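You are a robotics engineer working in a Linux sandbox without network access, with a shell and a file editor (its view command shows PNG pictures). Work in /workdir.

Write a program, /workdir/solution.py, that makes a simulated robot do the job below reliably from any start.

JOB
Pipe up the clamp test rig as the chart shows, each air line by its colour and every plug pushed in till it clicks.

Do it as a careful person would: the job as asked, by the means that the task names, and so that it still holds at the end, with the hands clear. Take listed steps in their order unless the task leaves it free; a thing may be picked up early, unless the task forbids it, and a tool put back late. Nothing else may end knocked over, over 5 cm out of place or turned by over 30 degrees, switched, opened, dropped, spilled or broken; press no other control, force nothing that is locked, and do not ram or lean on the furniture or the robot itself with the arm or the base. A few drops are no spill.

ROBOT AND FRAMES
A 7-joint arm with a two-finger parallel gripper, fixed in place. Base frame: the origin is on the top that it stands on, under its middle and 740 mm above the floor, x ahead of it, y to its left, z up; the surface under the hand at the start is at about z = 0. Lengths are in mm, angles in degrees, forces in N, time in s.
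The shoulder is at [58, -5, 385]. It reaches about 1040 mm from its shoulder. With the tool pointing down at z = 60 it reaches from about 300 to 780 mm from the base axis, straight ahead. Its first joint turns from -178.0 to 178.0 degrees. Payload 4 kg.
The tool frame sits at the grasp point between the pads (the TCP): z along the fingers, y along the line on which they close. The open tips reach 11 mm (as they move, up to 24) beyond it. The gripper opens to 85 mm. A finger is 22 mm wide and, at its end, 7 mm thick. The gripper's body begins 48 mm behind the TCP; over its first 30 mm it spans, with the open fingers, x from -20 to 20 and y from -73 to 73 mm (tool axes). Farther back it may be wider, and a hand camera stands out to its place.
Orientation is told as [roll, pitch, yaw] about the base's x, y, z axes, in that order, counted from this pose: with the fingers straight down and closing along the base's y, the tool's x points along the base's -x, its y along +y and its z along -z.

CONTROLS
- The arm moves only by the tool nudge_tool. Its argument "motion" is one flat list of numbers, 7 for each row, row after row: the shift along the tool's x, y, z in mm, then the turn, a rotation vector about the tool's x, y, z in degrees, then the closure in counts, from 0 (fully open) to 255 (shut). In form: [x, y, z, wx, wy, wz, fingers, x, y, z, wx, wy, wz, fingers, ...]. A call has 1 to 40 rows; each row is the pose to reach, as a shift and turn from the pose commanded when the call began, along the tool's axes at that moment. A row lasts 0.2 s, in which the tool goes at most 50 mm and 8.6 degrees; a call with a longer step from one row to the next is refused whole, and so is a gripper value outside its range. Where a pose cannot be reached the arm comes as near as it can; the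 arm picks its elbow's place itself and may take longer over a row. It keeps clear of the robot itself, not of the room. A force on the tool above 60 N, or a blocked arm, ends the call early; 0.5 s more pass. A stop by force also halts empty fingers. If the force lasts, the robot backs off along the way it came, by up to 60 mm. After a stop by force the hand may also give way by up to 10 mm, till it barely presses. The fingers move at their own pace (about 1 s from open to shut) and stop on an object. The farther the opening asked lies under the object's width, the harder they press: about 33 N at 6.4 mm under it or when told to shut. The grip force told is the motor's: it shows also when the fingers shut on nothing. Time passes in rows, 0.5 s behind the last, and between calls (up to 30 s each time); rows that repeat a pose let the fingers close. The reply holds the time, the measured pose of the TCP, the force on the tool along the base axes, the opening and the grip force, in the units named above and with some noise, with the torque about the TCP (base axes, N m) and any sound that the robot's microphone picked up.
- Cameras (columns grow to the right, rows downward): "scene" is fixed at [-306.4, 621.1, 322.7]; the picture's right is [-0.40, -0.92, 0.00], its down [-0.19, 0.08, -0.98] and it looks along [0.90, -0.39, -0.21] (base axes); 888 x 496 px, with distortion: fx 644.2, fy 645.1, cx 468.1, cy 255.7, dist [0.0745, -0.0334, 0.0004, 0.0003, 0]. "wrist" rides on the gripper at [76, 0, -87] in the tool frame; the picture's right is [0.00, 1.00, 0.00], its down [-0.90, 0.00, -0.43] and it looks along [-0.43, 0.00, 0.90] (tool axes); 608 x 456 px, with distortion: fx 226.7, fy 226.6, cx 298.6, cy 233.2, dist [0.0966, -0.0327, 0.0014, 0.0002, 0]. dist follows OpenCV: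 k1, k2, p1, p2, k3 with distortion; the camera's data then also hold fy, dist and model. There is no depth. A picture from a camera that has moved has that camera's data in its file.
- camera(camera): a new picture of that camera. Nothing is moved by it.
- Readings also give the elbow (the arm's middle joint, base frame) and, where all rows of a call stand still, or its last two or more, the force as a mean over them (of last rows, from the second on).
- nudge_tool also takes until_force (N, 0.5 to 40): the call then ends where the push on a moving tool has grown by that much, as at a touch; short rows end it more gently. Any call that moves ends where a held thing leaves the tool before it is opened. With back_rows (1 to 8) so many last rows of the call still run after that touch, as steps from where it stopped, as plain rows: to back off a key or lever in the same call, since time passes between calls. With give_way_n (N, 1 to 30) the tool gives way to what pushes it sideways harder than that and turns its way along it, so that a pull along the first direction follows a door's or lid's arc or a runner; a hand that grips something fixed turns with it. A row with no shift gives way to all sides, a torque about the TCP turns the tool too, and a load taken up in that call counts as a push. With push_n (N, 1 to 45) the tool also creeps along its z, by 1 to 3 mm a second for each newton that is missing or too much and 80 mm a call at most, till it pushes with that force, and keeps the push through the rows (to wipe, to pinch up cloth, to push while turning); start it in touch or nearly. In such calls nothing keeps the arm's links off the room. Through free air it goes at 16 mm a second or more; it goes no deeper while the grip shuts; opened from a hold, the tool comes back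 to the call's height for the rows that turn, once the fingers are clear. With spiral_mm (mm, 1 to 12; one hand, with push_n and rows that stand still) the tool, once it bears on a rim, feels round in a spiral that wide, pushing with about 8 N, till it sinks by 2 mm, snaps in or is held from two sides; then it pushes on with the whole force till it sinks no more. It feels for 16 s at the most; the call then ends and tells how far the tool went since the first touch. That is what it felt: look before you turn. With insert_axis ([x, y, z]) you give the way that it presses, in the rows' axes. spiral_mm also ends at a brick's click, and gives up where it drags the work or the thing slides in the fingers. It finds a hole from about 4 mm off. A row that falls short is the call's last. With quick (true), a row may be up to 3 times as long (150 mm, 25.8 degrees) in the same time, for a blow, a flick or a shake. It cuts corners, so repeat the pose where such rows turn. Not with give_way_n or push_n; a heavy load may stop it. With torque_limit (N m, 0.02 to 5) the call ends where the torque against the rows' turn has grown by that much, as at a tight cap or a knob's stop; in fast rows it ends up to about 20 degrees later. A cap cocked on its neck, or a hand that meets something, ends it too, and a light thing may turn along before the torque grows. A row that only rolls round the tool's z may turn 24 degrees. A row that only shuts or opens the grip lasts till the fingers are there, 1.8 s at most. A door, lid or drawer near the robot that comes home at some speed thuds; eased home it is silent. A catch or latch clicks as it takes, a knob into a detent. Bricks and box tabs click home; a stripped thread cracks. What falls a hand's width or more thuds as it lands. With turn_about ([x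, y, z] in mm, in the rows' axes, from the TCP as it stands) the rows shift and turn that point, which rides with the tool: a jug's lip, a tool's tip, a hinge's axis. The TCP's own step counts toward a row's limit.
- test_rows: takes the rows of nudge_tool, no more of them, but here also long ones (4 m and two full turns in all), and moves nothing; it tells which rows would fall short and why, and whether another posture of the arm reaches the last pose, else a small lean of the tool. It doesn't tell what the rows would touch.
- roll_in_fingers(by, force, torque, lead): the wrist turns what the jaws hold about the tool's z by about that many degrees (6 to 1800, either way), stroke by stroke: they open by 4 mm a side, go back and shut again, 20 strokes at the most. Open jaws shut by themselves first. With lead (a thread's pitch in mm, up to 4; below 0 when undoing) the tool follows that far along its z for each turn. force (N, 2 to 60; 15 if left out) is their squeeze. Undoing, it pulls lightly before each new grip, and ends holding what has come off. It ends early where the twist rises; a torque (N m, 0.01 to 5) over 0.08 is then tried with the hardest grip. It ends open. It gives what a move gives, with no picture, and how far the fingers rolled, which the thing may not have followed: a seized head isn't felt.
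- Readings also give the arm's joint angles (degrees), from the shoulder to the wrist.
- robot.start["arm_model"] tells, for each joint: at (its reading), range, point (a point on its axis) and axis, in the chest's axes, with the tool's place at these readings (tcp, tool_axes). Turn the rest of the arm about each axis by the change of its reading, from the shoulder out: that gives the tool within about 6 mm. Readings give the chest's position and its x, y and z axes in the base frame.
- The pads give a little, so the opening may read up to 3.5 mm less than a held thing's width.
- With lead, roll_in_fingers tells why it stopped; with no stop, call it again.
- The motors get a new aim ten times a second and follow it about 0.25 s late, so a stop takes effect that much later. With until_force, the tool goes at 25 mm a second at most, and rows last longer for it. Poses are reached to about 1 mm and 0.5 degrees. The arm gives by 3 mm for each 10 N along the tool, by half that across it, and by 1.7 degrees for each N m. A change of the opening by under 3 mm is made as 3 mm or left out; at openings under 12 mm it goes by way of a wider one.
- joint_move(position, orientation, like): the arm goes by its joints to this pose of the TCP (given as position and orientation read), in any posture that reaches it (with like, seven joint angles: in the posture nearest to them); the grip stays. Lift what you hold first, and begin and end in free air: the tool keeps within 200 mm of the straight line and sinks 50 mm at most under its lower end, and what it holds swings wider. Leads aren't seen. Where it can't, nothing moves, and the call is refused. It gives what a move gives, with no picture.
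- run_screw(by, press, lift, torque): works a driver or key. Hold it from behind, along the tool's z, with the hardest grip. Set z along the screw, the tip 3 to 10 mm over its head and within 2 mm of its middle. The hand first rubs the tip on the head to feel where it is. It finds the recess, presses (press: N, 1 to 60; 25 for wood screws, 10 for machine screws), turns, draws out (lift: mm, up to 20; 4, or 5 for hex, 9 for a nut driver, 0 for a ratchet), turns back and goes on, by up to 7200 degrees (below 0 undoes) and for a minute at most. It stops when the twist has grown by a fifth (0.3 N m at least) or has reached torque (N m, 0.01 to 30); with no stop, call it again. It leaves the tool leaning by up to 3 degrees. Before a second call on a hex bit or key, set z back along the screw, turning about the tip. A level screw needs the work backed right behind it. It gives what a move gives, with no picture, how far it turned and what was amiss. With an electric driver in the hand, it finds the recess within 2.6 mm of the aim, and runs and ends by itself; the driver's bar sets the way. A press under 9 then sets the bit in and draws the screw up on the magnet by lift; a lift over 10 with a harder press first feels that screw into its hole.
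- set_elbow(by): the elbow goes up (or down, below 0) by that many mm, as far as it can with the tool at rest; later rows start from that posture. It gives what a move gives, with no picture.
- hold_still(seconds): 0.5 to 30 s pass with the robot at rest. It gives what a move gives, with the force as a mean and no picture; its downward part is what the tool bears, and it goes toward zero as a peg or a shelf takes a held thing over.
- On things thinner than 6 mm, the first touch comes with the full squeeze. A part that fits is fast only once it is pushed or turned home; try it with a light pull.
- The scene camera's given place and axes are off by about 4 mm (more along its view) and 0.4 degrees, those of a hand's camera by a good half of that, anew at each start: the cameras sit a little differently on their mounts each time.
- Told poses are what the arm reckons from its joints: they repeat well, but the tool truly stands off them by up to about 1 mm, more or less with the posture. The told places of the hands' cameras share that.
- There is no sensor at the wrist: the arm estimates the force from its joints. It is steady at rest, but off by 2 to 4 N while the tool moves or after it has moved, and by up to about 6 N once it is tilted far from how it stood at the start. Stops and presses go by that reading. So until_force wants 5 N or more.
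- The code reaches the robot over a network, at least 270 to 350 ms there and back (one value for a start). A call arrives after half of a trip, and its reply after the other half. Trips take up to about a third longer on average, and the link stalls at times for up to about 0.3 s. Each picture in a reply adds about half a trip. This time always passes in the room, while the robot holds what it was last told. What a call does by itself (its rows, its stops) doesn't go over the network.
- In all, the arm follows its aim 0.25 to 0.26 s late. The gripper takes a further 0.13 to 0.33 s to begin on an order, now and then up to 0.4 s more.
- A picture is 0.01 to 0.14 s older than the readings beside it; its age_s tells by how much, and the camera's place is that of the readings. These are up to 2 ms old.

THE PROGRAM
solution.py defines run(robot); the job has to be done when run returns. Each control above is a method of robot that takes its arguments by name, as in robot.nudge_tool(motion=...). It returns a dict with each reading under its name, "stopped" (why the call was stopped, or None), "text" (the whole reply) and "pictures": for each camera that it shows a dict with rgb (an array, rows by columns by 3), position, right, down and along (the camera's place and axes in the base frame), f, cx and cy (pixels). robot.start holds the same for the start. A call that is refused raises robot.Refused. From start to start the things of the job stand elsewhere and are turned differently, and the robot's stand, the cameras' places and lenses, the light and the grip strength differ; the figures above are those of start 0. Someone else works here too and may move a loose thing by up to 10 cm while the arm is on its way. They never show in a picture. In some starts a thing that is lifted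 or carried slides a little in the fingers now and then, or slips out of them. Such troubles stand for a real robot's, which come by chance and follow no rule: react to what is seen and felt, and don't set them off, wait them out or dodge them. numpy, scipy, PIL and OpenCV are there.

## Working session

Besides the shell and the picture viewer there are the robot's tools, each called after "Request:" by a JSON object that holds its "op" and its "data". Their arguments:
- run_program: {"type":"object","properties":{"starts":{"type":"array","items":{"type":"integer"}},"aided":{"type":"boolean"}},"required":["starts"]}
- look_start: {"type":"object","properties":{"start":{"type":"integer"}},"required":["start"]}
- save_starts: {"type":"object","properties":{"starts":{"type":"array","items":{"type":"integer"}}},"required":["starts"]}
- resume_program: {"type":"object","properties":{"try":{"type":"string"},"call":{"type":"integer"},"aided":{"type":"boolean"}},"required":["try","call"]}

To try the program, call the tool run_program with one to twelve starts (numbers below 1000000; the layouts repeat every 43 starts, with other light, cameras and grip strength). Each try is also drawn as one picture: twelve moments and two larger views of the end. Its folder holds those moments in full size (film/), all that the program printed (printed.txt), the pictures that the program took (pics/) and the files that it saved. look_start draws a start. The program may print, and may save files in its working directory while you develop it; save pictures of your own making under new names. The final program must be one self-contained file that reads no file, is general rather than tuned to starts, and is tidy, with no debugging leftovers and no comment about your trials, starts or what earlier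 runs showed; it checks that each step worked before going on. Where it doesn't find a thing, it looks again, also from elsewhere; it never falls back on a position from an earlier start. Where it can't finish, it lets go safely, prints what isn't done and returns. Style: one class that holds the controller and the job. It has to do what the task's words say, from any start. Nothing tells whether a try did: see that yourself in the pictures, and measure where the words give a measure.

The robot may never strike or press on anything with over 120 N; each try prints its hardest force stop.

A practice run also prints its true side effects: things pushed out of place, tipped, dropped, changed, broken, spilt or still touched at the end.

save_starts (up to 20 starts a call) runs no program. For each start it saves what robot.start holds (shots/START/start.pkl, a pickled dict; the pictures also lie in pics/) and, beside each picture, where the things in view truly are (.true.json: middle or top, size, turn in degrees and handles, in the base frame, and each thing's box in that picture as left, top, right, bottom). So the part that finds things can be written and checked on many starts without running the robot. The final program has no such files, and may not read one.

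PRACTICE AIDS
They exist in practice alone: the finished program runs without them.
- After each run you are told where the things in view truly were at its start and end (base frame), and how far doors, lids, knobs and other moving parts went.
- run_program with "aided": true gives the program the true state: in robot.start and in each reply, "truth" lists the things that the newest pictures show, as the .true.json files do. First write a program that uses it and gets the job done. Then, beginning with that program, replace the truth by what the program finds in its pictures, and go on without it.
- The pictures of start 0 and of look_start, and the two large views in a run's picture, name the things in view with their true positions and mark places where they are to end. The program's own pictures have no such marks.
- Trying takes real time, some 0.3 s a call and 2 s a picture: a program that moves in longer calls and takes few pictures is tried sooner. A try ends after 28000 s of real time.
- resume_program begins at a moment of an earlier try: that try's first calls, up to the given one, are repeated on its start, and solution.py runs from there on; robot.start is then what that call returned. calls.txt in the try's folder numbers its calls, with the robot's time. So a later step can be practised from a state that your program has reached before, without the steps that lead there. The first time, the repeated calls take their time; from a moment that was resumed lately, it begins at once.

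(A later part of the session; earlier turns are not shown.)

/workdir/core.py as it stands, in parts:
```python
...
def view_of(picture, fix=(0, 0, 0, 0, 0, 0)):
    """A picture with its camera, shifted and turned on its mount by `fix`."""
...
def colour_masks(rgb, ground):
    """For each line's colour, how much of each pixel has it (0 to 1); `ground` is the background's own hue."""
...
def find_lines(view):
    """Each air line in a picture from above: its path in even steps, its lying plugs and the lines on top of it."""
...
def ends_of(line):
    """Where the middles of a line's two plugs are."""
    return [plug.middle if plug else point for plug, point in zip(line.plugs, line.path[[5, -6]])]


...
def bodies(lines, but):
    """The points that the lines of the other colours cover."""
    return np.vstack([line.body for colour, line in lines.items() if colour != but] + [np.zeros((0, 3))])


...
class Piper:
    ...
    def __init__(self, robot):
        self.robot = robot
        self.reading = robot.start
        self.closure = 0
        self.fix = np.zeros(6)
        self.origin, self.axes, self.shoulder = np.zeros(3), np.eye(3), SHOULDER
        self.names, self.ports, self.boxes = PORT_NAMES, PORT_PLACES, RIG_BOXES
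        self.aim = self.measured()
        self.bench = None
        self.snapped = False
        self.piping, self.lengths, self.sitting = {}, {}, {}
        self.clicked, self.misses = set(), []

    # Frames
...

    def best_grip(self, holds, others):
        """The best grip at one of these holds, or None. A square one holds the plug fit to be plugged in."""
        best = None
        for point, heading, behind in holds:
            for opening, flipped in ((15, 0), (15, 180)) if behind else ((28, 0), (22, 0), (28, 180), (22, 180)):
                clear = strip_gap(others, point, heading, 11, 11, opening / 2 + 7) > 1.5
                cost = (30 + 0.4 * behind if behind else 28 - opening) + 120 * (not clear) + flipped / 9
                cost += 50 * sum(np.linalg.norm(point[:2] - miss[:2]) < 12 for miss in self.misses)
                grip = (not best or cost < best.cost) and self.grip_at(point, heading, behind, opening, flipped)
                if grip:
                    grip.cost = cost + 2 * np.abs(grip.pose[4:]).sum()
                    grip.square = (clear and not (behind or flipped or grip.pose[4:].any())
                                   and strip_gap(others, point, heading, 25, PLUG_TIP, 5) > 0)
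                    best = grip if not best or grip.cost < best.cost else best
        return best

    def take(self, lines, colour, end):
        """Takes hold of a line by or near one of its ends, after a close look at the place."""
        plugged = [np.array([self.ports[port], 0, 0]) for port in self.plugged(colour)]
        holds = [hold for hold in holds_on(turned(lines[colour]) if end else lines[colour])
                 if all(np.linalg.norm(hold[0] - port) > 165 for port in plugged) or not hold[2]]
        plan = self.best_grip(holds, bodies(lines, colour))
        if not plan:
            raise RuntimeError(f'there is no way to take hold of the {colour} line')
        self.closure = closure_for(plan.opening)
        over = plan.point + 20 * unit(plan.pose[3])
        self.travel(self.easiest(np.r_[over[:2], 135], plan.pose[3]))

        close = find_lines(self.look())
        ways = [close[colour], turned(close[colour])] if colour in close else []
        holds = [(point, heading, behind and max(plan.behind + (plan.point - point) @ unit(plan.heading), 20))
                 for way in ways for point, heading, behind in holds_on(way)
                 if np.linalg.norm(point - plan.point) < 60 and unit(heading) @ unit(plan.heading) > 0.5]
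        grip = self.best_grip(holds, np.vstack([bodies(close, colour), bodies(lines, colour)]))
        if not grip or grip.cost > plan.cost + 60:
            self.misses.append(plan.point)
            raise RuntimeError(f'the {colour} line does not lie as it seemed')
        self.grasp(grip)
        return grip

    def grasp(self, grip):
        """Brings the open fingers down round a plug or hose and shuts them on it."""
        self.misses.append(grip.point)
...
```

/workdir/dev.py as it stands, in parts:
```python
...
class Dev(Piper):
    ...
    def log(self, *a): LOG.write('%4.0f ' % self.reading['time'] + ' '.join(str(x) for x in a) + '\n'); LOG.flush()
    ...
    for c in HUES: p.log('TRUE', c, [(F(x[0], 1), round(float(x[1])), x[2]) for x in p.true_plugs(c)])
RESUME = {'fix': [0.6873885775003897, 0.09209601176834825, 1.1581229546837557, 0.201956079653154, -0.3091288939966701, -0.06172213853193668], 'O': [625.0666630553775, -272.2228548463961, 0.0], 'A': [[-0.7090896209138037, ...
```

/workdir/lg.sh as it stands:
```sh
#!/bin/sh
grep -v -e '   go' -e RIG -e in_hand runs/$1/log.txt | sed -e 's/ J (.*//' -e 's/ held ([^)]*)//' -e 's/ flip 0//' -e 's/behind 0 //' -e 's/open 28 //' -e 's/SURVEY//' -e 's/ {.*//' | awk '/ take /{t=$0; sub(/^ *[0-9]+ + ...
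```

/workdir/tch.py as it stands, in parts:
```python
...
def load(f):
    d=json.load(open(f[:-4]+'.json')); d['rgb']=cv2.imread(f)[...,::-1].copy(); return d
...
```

```bash
cd /workdir; cp core.py solution.py; ./lg.sh 022_start441
```

```text
  29 PIPING
  32 #0 b (-75 40 181) (280 38 3) | r (172 63 183) (526 102 10) | y (-51 198 173) (333 152 354)
  45  TROUBLE the fingers did not close on the line
  56 #1 b (-75 40 180) (280 28 358) | r (172 63 182) (526 102 10) | y (-51 199 173) (332 152 354)
        take blue 1 (282 39 31 359 0 -24) ROUGH w 15.7 -> lay (370 120) 360
  84 #2 b (-74 40 184) (281 78 3) | r (174 76 193) (528 103 4) | y (-51 198 173) (332 152 354)
        take blue 1 (282 77 25 364 0 0) open 22 square w 17.1 -> lay (372 120) 360
 113 #3 b (19 64 196) (371 117 4) | r<b (173 77 191) (528 103 3) | y (-51 199 173) (332 152 354)
        take blue 0 (23 65 26 196 12 0) ROUGH w 17.7 -> lay (10 120) 185
 143 #4 b (10 118 185) (366 122 358) | r (173 76 189) (528 103 3) | y (-51 198 173) (333 152 354)
        take red 1 (530 103 25 364 0 0) square w 17.1 -> lay (567 76) 360
 184 #5 b (10 118 186) (366 122 358) | r (209 81 180) (565 75 360) | y (-51 199 173) (332 152 354)
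        take yellow 1 (333 152 25 354 0 0) square w 17.7 -> lay (647 212) 360
 221 #6 b (10 118 185) (366 122 359) | r (209 81 179) (565 75 360) | y (260 196 183) (645 210 2)
        take yellow 0 (260 198 25 184 0 0) square w 17.7 -> lay (255 212) 185
 248 #7 b (11 118 185) (366 122 358) | r (208 81 180) (565 75 360) | y (254 212 185) (639 210 358)
        take blue 0 (10 119 25 185 0 0) square w 17.7 284  PLUG blue 0 True NOCLICK
 290 #8 b (-27 12 267) (263 176 359) | r (209 81 179) (565 75 360) | y (254 212 185) (639 210 358)
 308  AGAIN 0 True
 312 #9 b (-28 5 268) (262 176 0) | r (208 81 180) (565 75 360) | y (254 212 184) (639 210 359)
        take blue 1 (263 177 25 360 0 0) square w 17.7 343  PLUG blue 1 True CLICK
 346 #10 b (-27 5 269) (138 6 270) | r (209 81 180) (565 75 359) | y (254 212 184) (639 210 359)
        take red 0 (209 82 25 179 0 0) square w 17.7 380  PLUG red 2 True CLICK
 383 #11 b (-27 6 269) (137 6 270) | r (187 5 269) (459 156 353) | y (254 212 185) (639 210 359)
        take red 1 (460 156 25 353 0 0) square w 17.7 417  PLUG red 4 True CLICK
 421 #12 b (-28 5 268) (137 5 270) | r (187 5 270) (321 4 271) | y (254 212 184) (639 210 359)
        take yellow 0 (255 213 25 186 0 0) square w 17.7 457  PLUG yellow 3 True CLICK
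 459 #13 b (-28 6 269) (137 6 270) | r<y (187 5 270) (321 5 271) | y (236 5 269) (517 216 9)
        take yellow 1 (519 217 25 368 0 0) square w 17.7 497  PLUG yellow 5 True CLICK
 504 #14 b (-27 6 268) (138 6 270) | r<y (187 5 270) (321 5 271) | y (237 5 271) (427 5 270)
 504 END 6 mast 100 None
 504 TRUE blue [('(1.3 10.7 45.0)', -90, 90), ('(151.3 10.8 45.0)', 89, 91)]
 504 TRUE red [('(196.3 10.9 45.0)', -89, 90), ('(318.3 11.0 45.0)', 89, 91)]
 504 TRUE yellow [('(241.3 10.9 45.0)', -89, 89), ('(414.3 11.0 45.0)', 92, 89)]
```

```bash
cd /workdir; grep RIG runs/022_start441/log.txt | cut -c1-500; python - <<'EOF'
import json, glob, ast, numpy as np, cv2, core
from core import *
R = ast.literal_eval([l for l in open('runs/022_start441/log.txt') if ' RIG ' in l][0].split('RIG', 1)[1].strip())
O, A, fix, bench = map(np.array, (R['O'], R['A'], R['fix'], R['bench']))
def F(x, d=0): return '(' + ' '.join('%.*f' % (d, v) for v in np.ravel(x)) + ')'
ims = []
fs = sorted(glob.glob('runs/021_start441/pics/*_wrist.json'))
print(json.load(open(fs[10])).keys())
for f in fs[9:48]:
    p = json.load(open(f)); p['rgb'] = cv2.imread(f[:-5] + '.png')[..., ::-1]
    v = view_of(p, fix); v.place, v.axes = A @ (v.place - O), v.axes @ A.T
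    v.bench, v.masks = bench, colour_masks(v.rgb, bench)
    lines = find_lines(v)
    print(f[-14:-11], F(v.place), ' | '.join(c[0] + ''.join('<' + o[0] for o in l.under) + ' ' + ' '.join(F([*p.middle[:2], p.heading % 360]) if p else 'x' + F(e[:2]) for p, e in zip(l.plugs, l.path[[0, -1]])) for c, l in lines.items() if c != 'yellow'))
EOF
```

```text
  29 RIG {'fix': [1.0642655211931233, 1.5311147459975434, 0.3304703603939355, 0.11238108065293714, -0.20094731278228134, 0.17174600786130761], 'O': [636.277991615077, 199.26101209630107, 0.0], 'A': [[-0.9999997389638466, -0.000722545665467877, 0.0], [-0.0007225456654679382, 0.9999997389638466, 0.0], [0.0, 0.0, 1.0]], 'bench': [0.15574264526367188, 0.06952619552612305]}
dict_keys(['position', 'right', 'down', 'along', 'f', 'cx', 'cy', 'fy', 'dist', 'model', 'age_s'])
024 (278 165 421) b (280 38 4) (-74 40 181) | r (172 63 182) (526 102 10)
028 (225 34 221) b x(155 29) (281 38 5) | r (174 63 181) x(393 73)
040 (278 165 421) b (-74 40 182) (281 82 6) | r (173 75 194) (527 102 3)
043 (50 44 221) b<r x(-24 44) (282 84 8) | r (174 75 193) x(375 94)
057 (279 164 421) b (366 86 347) (12 128 179) | r<b (527 102 3) (172 75 193)
060 (272 104 221) b (368 87 346) x(202 121) | r<b x(193 77) x(402 96)
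065 (277 165 421) b (366 86 347) (12 128 179) | r<b (526 102 3) (172 75 193)
068 (174 127 221) b (370 84 344) x(103 131) | r<b (173 74 193) x(298 104)
083 (277 166 421) b (358 83 347) (8 144 173) | r<b (526 102 3) (172 75 193)
085 (165 121 220) b (360 82 347) x(97 126) | r<b (527 100 356) (173 75 193)
099 (277 165 421) b (361 84 347) (10 145 171) | r<b (527 102 2) (172 75 193)
101 (233 120 221) b (362 85 347) x(163 124) | r<b (174 75 192) x(357 96)
115 (277 165 422) b (363 85 348) (12 145 171) | r<b (527 102 2) (172 75 193)
117 (176 119 221) b (364 86 350) x(107 126) | r<b (535 103 3) (173 75 193)
131 (277 165 421) b (362 84 347) (11 145 171) | r<b (527 102 3) (172 75 193)
134 (235 120 221) b (363 84 346) x(161 123) | r<b (173 75 193) x(359 96)
146 (276 165 421) b (363 85 347) (12 145 171) | r<b (527 102 2) (172 75 192)
149 (245 115 220) b (364 85 347) x(175 123) | r<b (173 75 192) x(372 96)
153 (280 164 421) b (363 85 348) (12 145 171) | r<b (527 103 2) (172 75 192)
156 (182 118 221) b (364 86 350) x(112 125) | r<b (533 102 1) (173 75 193)
168 (279 164 420) b (362 85 347) (11 145 170) | r<b (526 102 2) (172 75 193)
170 (176 119 221) b (363 85 348) x(105 127) | r<b (535 103 4) (173 75 193)
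183 (279 164 421) b (361 85 347) (10 146 171) | r<b (527 102 2) (172 75 193)
185 (234 119 221) b (361 85 347) x(160 124) | r<b (173 75 192) x(357 98)
197 (279 164 421) b (364 85 348) (13 145 170) | r<b (527 103 2) (172 75 192)
199 (243 114 221) b (365 85 348) x(170 122) | r<b (174 75 192) x(366 96)
205 (278 165 422) b (364 85 348) (13 145 170) | r<b (527 103 2) (172 75 192)
207 (171 118 221) b (365 86 350) x(103 126) | r<b x(559 105) (173 75 193)
220 (278 165 422) b (361 85 348) (10 146 171) | r<b (527 103 1) (172 75 193)
223 (174 120 222) b (362 87 351) x(104 127) | r<b x(559 105) (173 75 192)
235 (278 165 421) b (362 85 347) (11 145 171) | r<b (526 103 2) (172 75 192)
237 (234 119 221) b (363 85 347) x(161 123) | r<b (173 75 192) x(359 98)
250 (279 165 421) b (364 85 347) (13 145 171) | r<b (527 103 2) (173 75 193)
252 (243 116 221) b (365 85 347) x(172 123) | r<b (174 75 192) x(368 96)
264 (279 165 422) b (362 85 347) (11 146 171) | r<b (526 103 2) (172 75 192)
266 (235 119 221) b (364 85 347) x(162 124) | r<b (173 75 192) x(359 98)
278 (278 164 422) b (364 85 348) (13 145 170) | r<b (527 103 1) (172 75 192)
280 (67 138 221) b x(137 124) (13 146 171)
291 (279 165 421) b (-14 72 188) (343 85 357) | r<b (527 102 1) (172 75 193)
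```

```bash
cd /workdir; python - <<'EOF'
s = open('core.py').read()
def rep(a, b):
    global s
    assert s.count(a) == 1, a
    s = s.replace(a, b)
rep("        self.clicked, self.misses = set(), []\n", "        self.clicked, self.misses, self.taken = set(), [], []\n")
rep('''    def best_grip(self, holds, others):
        """The best grip at one of these holds, or None. A square one holds the plug fit to be plugged in."""
''', '''    def best_grip(self, holds, others, attempt):
        """The best grip at one of these holds, nearer to the plug with each attempt to move it; or None.

        A square grip holds the plug fit to be plugged in.
        """
''')
rep("cost = (30 + 0.4 * behind if behind else 28 - opening) + 120 * (not clear) + flipped / 9",
    "cost = (30 + 0.4 * attempt * behind if behind else 28 - opening) + 120 * (not clear) + flipped / 9")
rep("""        plan = self.best_grip(holds, bodies(lines, colour))
""", """        place = ends_of(lines[colour])[end]
        attempt = 1 + sum(np.linalg.norm(place - before) < 15 for before in self.taken)
        plan = self.best_grip(holds, bodies(lines, colour), attempt)
""")
rep("np.vstack([bodies(close, colour), bodies(lines, colour)]))", "np.vstack([bodies(close, colour), bodies(lines, colour)]), attempt)")
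rep("""        self.grasp(grip)
        return grip

    def grasp""", """        self.grasp(grip)
        self.taken.append(place)
        return grip

    def grasp""")
open('core.py', 'w').write(s)
print(max(len(l) for l in s.splitlines()))
import ast, re
R = ast.literal_eval([l for l in open('runs/022_start441/log.txt') if ' RIG ' in l][0].split('RIG', 1)[1].strip())
R.update(piping={'blue': [0, 1], 'red': [2, 4], 'yellow': [3, 5]}, clicked=[], only=['blue', 'red', 'yellow'])
d = open('dev.py').read(); d = d[:d.index('RESUME = {')] + 'RESUME = %r\n' % R; open('dev.py', 'w').write(d)
EOF
cat core.py dev.py > solution.py; sed -n 78,86p runs/021_start441/calls.txt
```

```text
120
78 153.1 s nudge_tool
79 153.5 s camera
80 155.9 s nudge_tool
81 157.8 s nudge_tool
82 159.6 s nudge_tool
83 161.3 s nudge_tool
84 162.8 s nudge_tool
85 164.4 s nudge_tool
86 165.5 s nudge_tool
```

Request:
{"op": "resume_program", "data": {"try": "021_start441", "call": 83, "aided": true}}

```text
start 441: the program ran to its end; ended at 609 s after 247 calls; force stops 0; side effects: none; picture: runs/023_start441/film.png
truly, at the start (base frame, mm): blue air line middle [532.0, 236.0, 4.0]; blue air plug middle [719.0, 239.0, 8.0], turned -90.0 degrees; blue air plug middle [346.0, 238.0, 8.0], turned -94.0 degrees; red air line middle [285.0, 276.0, 4.0]; red air plug middle [471.0, 262.0, 8.0], turned -91.0 degrees; red air plug middle [100.0, 303.0, 8.0], turned -100.0 degrees; yellow air line middle [495.0, 374.0, 4.0]; yellow air plug middle [695.0, 398.0, 8.0], turned -83.0 degrees; yellow air plug middle [294.0, 350.0, 8.0], turned -83.0 degrees
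truly, at the end (base frame, mm): blue air line middle [556.0, 306.0, 39.0]; blue air plug middle [635.0, 210.0, 45.0], turned -179.0 degrees; blue air plug middle [485.0, 210.0, 45.0], turned 180.0 degrees; red air line middle [386.0, 307.0, 33.0]; red air plug middle [440.0, 210.0, 45.0], turned 179.0 degrees; red air plug middle [318.0, 210.0, 45.0], turned -1.0 degrees; yellow air line middle [313.0, 311.0, 34.0]; yellow air plug middle [395.0, 210.0, 45.0], turned 179.0 degrees; yellow air plug middle [222.0, 210.0, 45.0], turned 0.0 degrees; piping chart middle [510.0, -44.0, 133.0], turned -176.0 degrees
Trying again: the blue line does not lie as it seemed.
```

```bash
cd /workdir; cp core.py solution.py; ./lg.sh 023_start441 | head -24
```

```text
 165 #0 b (1 146 170) (352 82 348) | r<b (172 75 192) (527 103 2) | y (-51 199 173) (333 152 354)
        take blue 1 (222 110 25 352 0 0) behind 140 open 15 ROUGH w 4.9 -> lay (372 120) 360
 192 #1 b (10 145 171) (361 85 348) | r<b (173 75 193) (527 102 2) | y (-50 198 173) (333 152 354)
        take blue 1 (228 114 25 355 0 0) behind 140 open 15 ROUGH w 4.9 -> lay (372 120) 360
 219 #2 b (12 145 171) (363 85 347) | r<b (172 75 192) (527 102 2) | y (-51 198 173) (333 152 354)
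 225  TROUBLE the blue line does not lie as it seemed
 232 #3 b (12 145 171) (363 85 347) | r<b (172 75 192) (527 103 2) | y (-51 199 173) (332 152 354)
        take blue 1 (364 85 25 347 0 0) ROUGH w 17.7 -> lay (372 120) 360
 259 #4 b (15 145 171) (370 119 1) | r (171 77 191) (525 102 4) | y (-51 198 173) (332 152 354)
        take red 1 (527 103 25 364 0 0) square w 17.7 -> lay (566 76) 360
 286    MAST 92 (565 80 84 360 -0 -17) (98 45 14 122 -16 32 -72)
 296    MAST 85 (565 112 134 360 -0 -17) (101 39 17 116 -13 44 -75)
 297    MAST 84 (565 111 149 360 -0 -17) (101 37 18 116 -12 46 -75)
 308 #5 b (15 145 171) (370 119 2) | r (207 79 177) (563 73 3) | y (-51 198 173) (332 152 354)
        take yellow 1 (333 153 25 354 0 0) square w 17.1 -> lay (646 212) 360
 346 #6 b (15 145 170) (371 119 1) | r (207 80 177) (564 73 3) | y (260 185 187) (645 211 1)
        take yellow 0 (260 186 25 187 0 0) square w 17.7 -> lay (254 212) 185
 374 #7 b (15 145 170) (370 119 1) | r (208 79 177) (563 73 3) | y (253 211 184) (638 211 359)
        take blue 0 (15 146 25 171 0 0) square w 17.7 407  PLUG blue 0 True CLICK
 410 #8 b (-28 5 268) (275 168 358) | r (208 80 177) (564 73 3) | y (253 212 184) (638 211 359)
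        take blue 1 (276 168 25 357 0 0) square w 17.7 443  PLUG blue 1 True CLICK
 446 #9 b (-27 5 269) (138 6 272) | r (208 80 177) (564 73 3) | y (253 212 184) (639 212 359)
        take red 0 (208 81 25 176 0 0) square w 17.7 480  PLUG red 2 True CLICK
 483 #10 b (-27 5 268) (138 6 272) | r (187 5 270) (458 157 353) | y (254 211 184) (639 211 360)
```

Request:
{"op": "run_program", "data": {"starts": [474,476,478,480,482,483,485,487,488,490,491,493], "aided": false}}

```text
start 474: the program ran to its end; ended at 414 s after 239 calls; force stops 0; side effects: none; picture: runs/024_start474/film.png
truly, at the start (base frame, mm): blue air line middle [446.0, 293.0, 4.0]; blue air plug middle [631.0, 318.0, 8.0], turned -82.0 degrees; blue air plug middle [261.0, 267.0, 8.0], turned -82.0 degrees; red air line middle [344.0, 253.0, 4.0]; red air plug middle [531.0, 253.0, 8.0], turned -90.0 degrees; red air plug middle [157.0, 252.0, 8.0], turned -90.0 degrees; yellow air line middle [431.0, 395.0, 4.0]; yellow air plug middle [632.0, 410.0, 8.0], turned -86.0 degrees; yellow air plug middle [229.0, 380.0, 8.0], turned -86.0 degrees
truly, at the end (base frame, mm): blue air line middle [567.0, 305.0, 34.0]; blue air plug middle [635.0, 210.0, 45.0], turned 180.0 degrees; blue air plug middle [485.0, 210.0, 45.0], turned 1.0 degrees; red air line middle [385.0, 307.0, 30.0]; red air plug middle [440.0, 210.0, 45.0], turned -178.0 degrees; red air plug middle [318.0, 210.0, 45.0], turned 1.0 degrees; yellow air line middle [315.0, 311.0, 33.0]; yellow air plug middle [395.0, 210.0, 45.0], turned -179.0 degrees; yellow air plug middle [222.0, 210.0, 45.0], turned -1.0 degrees
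All six plugs have clicked in.

start 476: the program ran to its end; ended at 566 s after 331 calls; force stops 0; side effects: none; picture: runs/024_start476/film.png
truly, at the start (base frame, mm): blue air line middle [516.0, 288.0, 4.0]; blue air plug middle [699.0, 330.0, 8.0], turned -74.0 degrees; blue air plug middle [331.0, 258.0, 8.0], turned -81.0 degrees; red air line middle [319.0, 334.0, 7.0]; red air plug middle [502.0, 373.0, 8.0], turned -79.0 degrees; red air plug middle [134.0, 315.0, 8.0], turned -87.0 degrees; yellow air line middle [390.0, 358.0, 4.0]; yellow air plug middle [590.0, 380.0, 8.0], turned -73.0 degrees; yellow air plug middle [191.0, 381.0, 8.0], turned -100.0 degrees; piping chart middle [385.0, -66.0, 133.0], turned 164.0 degrees
truly, at the end (base frame, mm): blue air line middle [567.0, 305.0, 34.0]; blue air plug middle [635.0, 210.0, 45.0], turned 180.0 degrees; blue air plug middle [485.0, 210.0, 45.0], turned 2.0 degrees; red air line middle [385.0, 307.0, 34.0]; red air plug middle [440.0, 210.0, 45.0], turned -179.0 degrees; red air plug middle [318.0, 210.0, 45.0], turned 0.0 degrees; yellow air line middle [315.0, 311.0, 31.0]; yellow air plug middle [395.0, 210.0, 45.0], turned -179.0 degrees; yellow air plug middle [222.0, 210.0, 45.0], turned -2.0 degrees; piping chart middle [385.0, -66.0, 133.0], turned 164.0 degrees
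All six plugs have clicked in.

start 478: the program ran to its end; ended at 480 s after 247 calls; force stops 0; side effects: none; picture: runs/024_start478/film.png
truly, at the start (base frame, mm): blue air line middle [579.0, -253.0, 4.0]; blue air plug middle [672.0, -415.0, 8.0], turned -153.0 degrees; blue air plug middle [484.0, -93.0, 8.0], turned -150.0 degrees; red air line middle [483.0, 18.0, 4.0]; red air plug middle [584.0, -140.0, 8.0], turned -147.0 degrees; red air plug middle [382.0, 175.0, 8.0], turned -147.0 degrees; yellow air line middle [627.0, -100.0, 6.0]; yellow air plug middle [798.0, -207.0, 8.0], turned -124.0 degrees; yellow air plug middle [443.0, -17.0, 8.0], turned -112.0 degrees; piping chart middle [278.0, -316.0, 133.0], turned 129.0 degrees
truly, at the end (base frame, mm): blue air line middle [616.0, -184.0, 34.0]; blue air plug middle [598.0, -300.0, 45.0], turned 135.0 degrees; blue air plug middle [491.0, -194.0, 45.0], turned -44.0 degrees; red air line middle [489.0, -55.0, 30.0]; red air plug middle [460.0, -162.0, 45.0], turned 137.0 degrees; red air plug middle [373.0, -76.0, 45.0], turned -44.0 degrees; yellow air line middle [442.0, -2.0, 32.0]; yellow air plug middle [428.0, -131.0, 45.0], turned 137.0 degrees; yellow air plug middle [306.0, -8.0, 44.0], turned -42.0 degrees; piping chart middle [278.0, -316.0, 133.0], turned 129.0 degrees
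All six plugs have clicked in.

start 480: the program ran to its end; ended at 513 s after 277 calls; force stops 0; side effects: none; picture: runs/024_start480/film.png
truly, at the start (base frame, mm): blue air line middle [491.0, -130.0, 4.0]; blue air plug middle [631.0, -254.0, 8.0], turned -132.0 degrees; blue air plug middle [351.0, -6.0, 8.0], turned -132.0 degrees; red air line middle [425.0, -24.0, 4.0]; red air plug middle [575.0, -134.0, 8.0], turned -128.0 degrees; red air plug middle [273.0, 86.0, 8.0], turned -126.0 degrees; yellow air line middle [581.0, -173.0, 5.0]; yellow air plug middle [709.0, -330.0, 8.0], turned -140.0 degrees; yellow air plug middle [464.0, -9.0, 8.0], turned -155.0 degrees; piping chart middle [284.0, -356.0, 133.0], turned 148.0 degrees
truly, at the end (base frame, mm): blue air line middle [572.0, -140.0, 41.0]; blue air plug middle [562.0, -265.0, 45.0], turned -45.0 degrees; blue air plug middle [456.0, -159.0, 45.0], turned 138.0 degrees; red air line middle [454.0, -20.0, 32.0]; red air plug middle [424.0, -127.0, 45.0], turned 135.0 degrees; red air plug middle [338.0, -41.0, 45.0], turned -45.0 degrees; yellow air line middle [407.0, 33.0, 34.0]; yellow air plug middle [392.0, -95.0, 45.0], turned 135.0 degrees; yellow air plug middle [270.0, 27.0, 45.0], turned -45.0 degrees; piping chart middle [284.0, -356.0, 133.0], turned 148.0 degrees
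Trying again: stopped in row 3: the held thing left the tool; the commanded pose is now the measured one.
Trying again: stopped in row 4: the held thing left the tool; the commanded pose is now the measured one.
All six plugs have clicked in.

start 482: the program ran to its end; ended at 507 s after 293 calls; force stops 0; side effects: none; picture: runs/024_start482/film.png
truly, at the start (base frame, mm): blue air line middle [559.0, 382.0, 4.0]; blue air plug middle [746.0, 391.0, 8.0], turned -87.0 degrees; blue air plug middle [372.0, 373.0, 8.0], turned -88.0 degrees; red air line middle [362.0, 407.0, 6.0]; red air plug middle [539.0, 347.0, 8.0], turned -116.0 degrees; red air plug middle [186.0, 468.0, 8.0], turned -110.0 degrees; yellow air line middle [560.0, 493.0, 4.0]; yellow air plug middle [761.0, 474.0, 8.0], turned -96.0 degrees; yellow air plug middle [359.0, 513.0, 8.0], turned -96.0 degrees; piping chart middle [562.0, 41.0, 133.0], turned -159.0 degrees
truly, at the end (base frame, mm): blue air line middle [566.0, 406.0, 36.0]; blue air plug middle [635.0, 310.0, 45.0], turned 180.0 degrees; blue air plug middle [485.0, 310.0, 45.0], turned -2.0 degrees; red air line middle [384.0, 407.0, 33.0]; red air plug middle [440.0, 310.0, 45.0], turned 180.0 degrees; red air plug middle [318.0, 310.0, 45.0], turned 0.0 degrees; yellow air line middle [314.0, 412.0, 36.0]; yellow air plug middle [395.0, 310.0, 45.0], turned 179.0 degrees; yellow air plug middle [222.0, 310.0, 45.0], turned -2.0 degrees
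All six plugs have clicked in.

start 483: the program ran to its end; ended at 563 s after 293 calls; force stops 0; side effects: none; picture: runs/024_start483/film.png
truly, at the start (base frame, mm): blue air line middle [496.0, -122.0, 4.0]; blue air plug middle [645.0, -233.0, 8.0], turned -131.0 degrees; blue air plug middle [337.0, -24.0, 8.0], turned -120.0 degrees; red air line middle [457.0, -24.0, 4.0]; red air plug middle [594.0, -152.0, 8.0], turned -133.0 degrees; red air plug middle [317.0, 100.0, 8.0], turned -131.0 degrees; yellow air line middle [566.0, -42.0, 4.0]; yellow air plug middle [714.0, -180.0, 8.0], turned -133.0 degrees; yellow air plug middle [419.0, 96.0, 8.0], turned -133.0 degrees
truly, at the end (base frame, mm): blue air line middle [571.0, -139.0, 42.0]; blue air plug middle [562.0, -265.0, 45.0], turned -45.0 degrees; blue air plug middle [456.0, -159.0, 45.0], turned 58.0 degrees; red air line middle [455.0, -20.0, 31.0]; red air plug middle [424.0, -127.0, 45.0], turned 136.0 degrees; red air plug middle [338.0, -41.0, 45.0], turned -41.0 degrees; yellow air line middle [407.0, 33.0, 33.0]; yellow air plug middle [393.0, -95.0, 45.0], turned 135.0 degrees; yellow air plug middle [270.0, 27.0, 45.0], turned -44.0 degrees; piping chart middle [318.0, -353.0, 133.0], turned 141.0 degrees
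Trying again: the fingers did not close on the line.
Trying again: stopped in row 4: the held thing left the tool; the commanded pose is now the measured one.
Trying again: stopped in row 6: the held thing left the tool; the commanded pose is now the measured one.
All six plugs have clicked in.

start 485: the program ran to its end; ended at 385 s after 214 calls; force stops 0; side effects: none; picture: runs/024_start485/film.png
truly, at the start (base frame, mm): blue air line middle [412.0, 16.0, 4.0]; blue air plug middle [270.0, -106.0, 8.0], turned 131.0 degrees; blue air plug middle [553.0, 139.0, 8.0], turned 131.0 degrees; red air line middle [595.0, 121.0, 4.0]; red air plug middle [438.0, 22.0, 8.0], turned 119.0 degrees; red air plug middle [738.0, 242.0, 8.0], turned 135.0 degrees; yellow air line middle [506.0, -13.0, 4.0]; yellow air plug middle [334.0, -119.0, 8.0], turned 122.0 degrees; yellow air plug middle [677.0, 94.0, 8.0], turned 122.0 degrees
truly, at the end (base frame, mm): blue air line middle [380.0, -51.0, 32.0]; blue air plug middle [265.0, -32.0, 45.0], turned 49.0 degrees; blue air plug middle [371.0, 74.0, 45.0], turned -133.0 degrees; red air line middle [511.0, 76.0, 33.0]; red air plug middle [403.0, 106.0, 45.0], turned 46.0 degrees; red air plug middle [489.0, 192.0, 45.0], turned -133.0 degrees; yellow air line middle [563.0, 123.0, 30.0]; yellow air plug middle [435.0, 138.0, 45.0], turned 47.0 degrees; yellow air plug middle [557.0, 260.0, 45.0], turned -135.0 degrees; piping chart middle [312.0, 331.0, 133.0], turned 45.0 degrees
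All six plugs have clicked in.

start 487: the program ran to its end; ended at 426 s after 232 calls; force stops 0; side effects: none; picture: runs/024_start487/film.png
truly, at the start (base frame, mm): blue air line middle [436.0, -30.0, 5.0]; blue air plug middle [586.0, -143.0, 8.0], turned -125.0 degrees; blue air plug middle [296.0, 92.0, 14.0], turned -131.0 degrees; red air line middle [303.0, 84.0, 4.0]; red air plug middle [459.0, -18.0, 8.0], turned -123.0 degrees; red air plug middle [144.0, 184.0, 8.0], turned -122.0 degrees; yellow air line middle [571.0, -76.0, 4.0]; yellow air plug middle [690.0, -239.0, 8.0], turned -144.0 degrees; yellow air plug middle [453.0, 88.0, 8.0], turned -144.0 degrees
truly, at the end (base frame, mm): blue air line middle [546.0, -114.0, 34.0]; blue air plug middle [527.0, -229.0, 45.0], turned 135.0 degrees; blue air plug middle [421.0, -123.0, 45.0], turned -43.0 degrees; red air line middle [418.0, 16.0, 30.0]; red air plug middle [389.0, -92.0, 45.0], turned 136.0 degrees; red air plug middle [303.0, -5.0, 45.0], turned -44.0 degrees; yellow air line middle [371.0, 68.0, 32.0]; yellow air plug middle [357.0, -60.0, 45.0], turned 137.0 degrees; yellow air plug middle [235.0, 62.0, 45.0], turned -45.0 degrees
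All six plugs have clicked in.

start 488: the program ran to its end; ended at 413 s after 223 calls; force stops 0; side effects: none; picture: runs/024_start488/film.png
truly, at the start (base frame, mm): blue air line middle [528.0, -136.0, 4.0]; blue air plug middle [678.0, -247.0, 8.0], turned -126.0 degrees; blue air plug middle [377.0, -25.0, 8.0], turned -126.0 degrees; red air line middle [401.0, -17.0, 4.0]; red air plug middle [555.0, -123.0, 8.0], turned -124.0 degrees; red air plug middle [247.0, 88.0, 8.0], turned -124.0 degrees; yellow air line middle [576.0, -58.0, 4.0]; yellow air plug middle [716.0, -203.0, 8.0], turned -136.0 degrees; yellow air plug middle [436.0, 87.0, 8.0], turned -136.0 degrees
truly, at the end (base frame, mm): blue air line middle [606.0, -174.0, 42.0]; blue air plug middle [598.0, -300.0, 45.0], turned -45.0 degrees; blue air plug middle [492.0, -194.0, 45.0], turned 134.0 degrees; red air line middle [489.0, -55.0, 31.0]; red air plug middle [460.0, -162.0, 45.0], turned 135.0 degrees; red air plug middle [373.0, -76.0, 45.0], turned -44.0 degrees; yellow air line middle [441.0, -2.0, 32.0]; yellow air plug middle [428.0, -131.0, 45.0], turned 137.0 degrees; yellow air plug middle [305.0, -8.0, 45.0], turned -45.0 degrees; piping chart middle [265.0, -375.0, 133.0], turned 129.0 degrees
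All six plugs have clicked in.

start 490: the program ran to its end; ended at 555 s after 306 calls; force stops 0; side effects: none; picture: runs/024_start490/film.png
truly, at the start (base frame, mm): blue air line middle [283.0, 405.0, 5.0]; blue air plug middle [296.0, 219.0, 8.0], turned -175.0 degrees; blue air plug middle [276.0, 592.0, 14.0], turned -177.0 degrees; red air line middle [277.0, 626.0, 8.0]; red air plug middle [253.0, 443.0, 8.0], turned -10.0 degrees; red air plug middle [265.0, 812.0, 8.0], turned -175.0 degrees; yellow air line middle [300.0, 475.0, 4.0]; yellow air plug middle [338.0, 277.0, 8.0], turned -171.0 degrees; yellow air plug middle [255.0, 672.0, 8.0], turned -167.0 degrees
truly, at the end (base frame, mm): blue air line middle [306.0, 344.0, 41.0]; blue air plug middle [210.0, 265.0, 45.0], turned 90.0 degrees; blue air plug middle [210.0, 415.0, 45.0], turned 90.0 degrees; red air line middle [308.0, 524.0, 40.0]; red air plug middle [210.0, 460.0, 45.0], turned -90.0 degrees; red air plug middle [210.0, 582.0, 45.0], turned -90.0 degrees; yellow air line middle [311.0, 585.0, 31.0]; yellow air plug middle [210.0, 505.0, 45.0], turned 88.0 degrees; yellow air plug middle [210.0, 678.0, 45.0], turned -90.0 degrees
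All six plugs have clicked in.

start 491: the program ran to its end; ended at 487 s after 273 calls; force stops 0; side effects: none; picture: runs/024_start491/film.png
truly, at the start (base frame, mm): blue air line middle [438.0, 252.0, 4.0]; blue air plug middle [625.0, 245.0, 8.0], turned -92.0 degrees; blue air plug middle [251.0, 260.0, 8.0], turned -92.0 degrees; red air line middle [439.0, 355.0, 6.0]; red air plug middle [609.0, 430.0, 8.0], turned -59.0 degrees; red air plug middle [258.0, 316.0, 8.0], turned -84.0 degrees; yellow air line middle [521.0, 354.0, 4.0]; yellow air plug middle [718.0, 310.0, 8.0], turned -105.0 degrees; yellow air plug middle [322.0, 386.0, 8.0], turned -98.0 degrees; piping chart middle [422.0, -100.0, 133.0], turned -175.0 degrees
truly, at the end (base frame, mm): blue air line middle [567.0, 305.0, 34.0]; blue air plug middle [635.0, 210.0, 45.0], turned 180.0 degrees; blue air plug middle [485.0, 210.0, 45.0], turned 1.0 degrees; red air line middle [385.0, 307.0, 34.0]; red air plug middle [440.0, 210.0, 45.0], turned -178.0 degrees; red air plug middle [318.0, 210.0, 45.0], turned -1.0 degrees; yellow air line middle [315.0, 311.0, 30.0]; yellow air plug middle [395.0, 210.0, 45.0], turned -179.0 degrees; yellow air plug middle [222.0, 210.0, 45.0], turned 0.0 degrees
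Trying again: the fingers came down on something.
All six plugs have clicked in.

start 493: the program ran to its end; ended at 522 s after 283 calls; force stops 0; side effects: none; picture: runs/024_start493/film.png
truly, at the start (base frame, mm): blue air line middle [554.0, 244.0, 4.0]; blue air plug middle [741.0, 252.0, 8.0], turned -88.0 degrees; blue air plug middle [367.0, 236.0, 8.0], turned -88.0 degrees; red air line middle [355.0, 285.0, 4.0]; red air plug middle [541.0, 306.0, 8.0], turned -83.0 degrees; red air plug middle [169.0, 263.0, 8.0], turned -83.0 degrees; yellow air line middle [411.0, 378.0, 4.0]; yellow air plug middle [610.0, 345.0, 8.0], turned -99.0 degrees; yellow air plug middle [211.0, 411.0, 8.0], turned -99.0 degrees; piping chart middle [431.0, -78.0, 133.0], turned 168.0 degrees
truly, at the end (base frame, mm): blue air line middle [567.0, 306.0, 34.0]; blue air plug middle [635.0, 210.0, 45.0], turned 180.0 degrees; blue air plug middle [485.0, 210.0, 45.0], turned 0.0 degrees; red air line middle [385.0, 307.0, 32.0]; red air plug middle [440.0, 210.0, 45.0], turned 180.0 degrees; red air plug middle [318.0, 210.0, 45.0], turned -1.0 degrees; yellow air line middle [315.0, 311.0, 34.0]; yellow air plug middle [395.0, 210.0, 45.0], turned -179.0 degrees; yellow air plug middle [222.0, 210.0, 45.0], turned -2.0 degrees; piping chart middle [431.0, -78.0, 133.0], turned 168.0 degrees
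All six plugs have clicked in.
```

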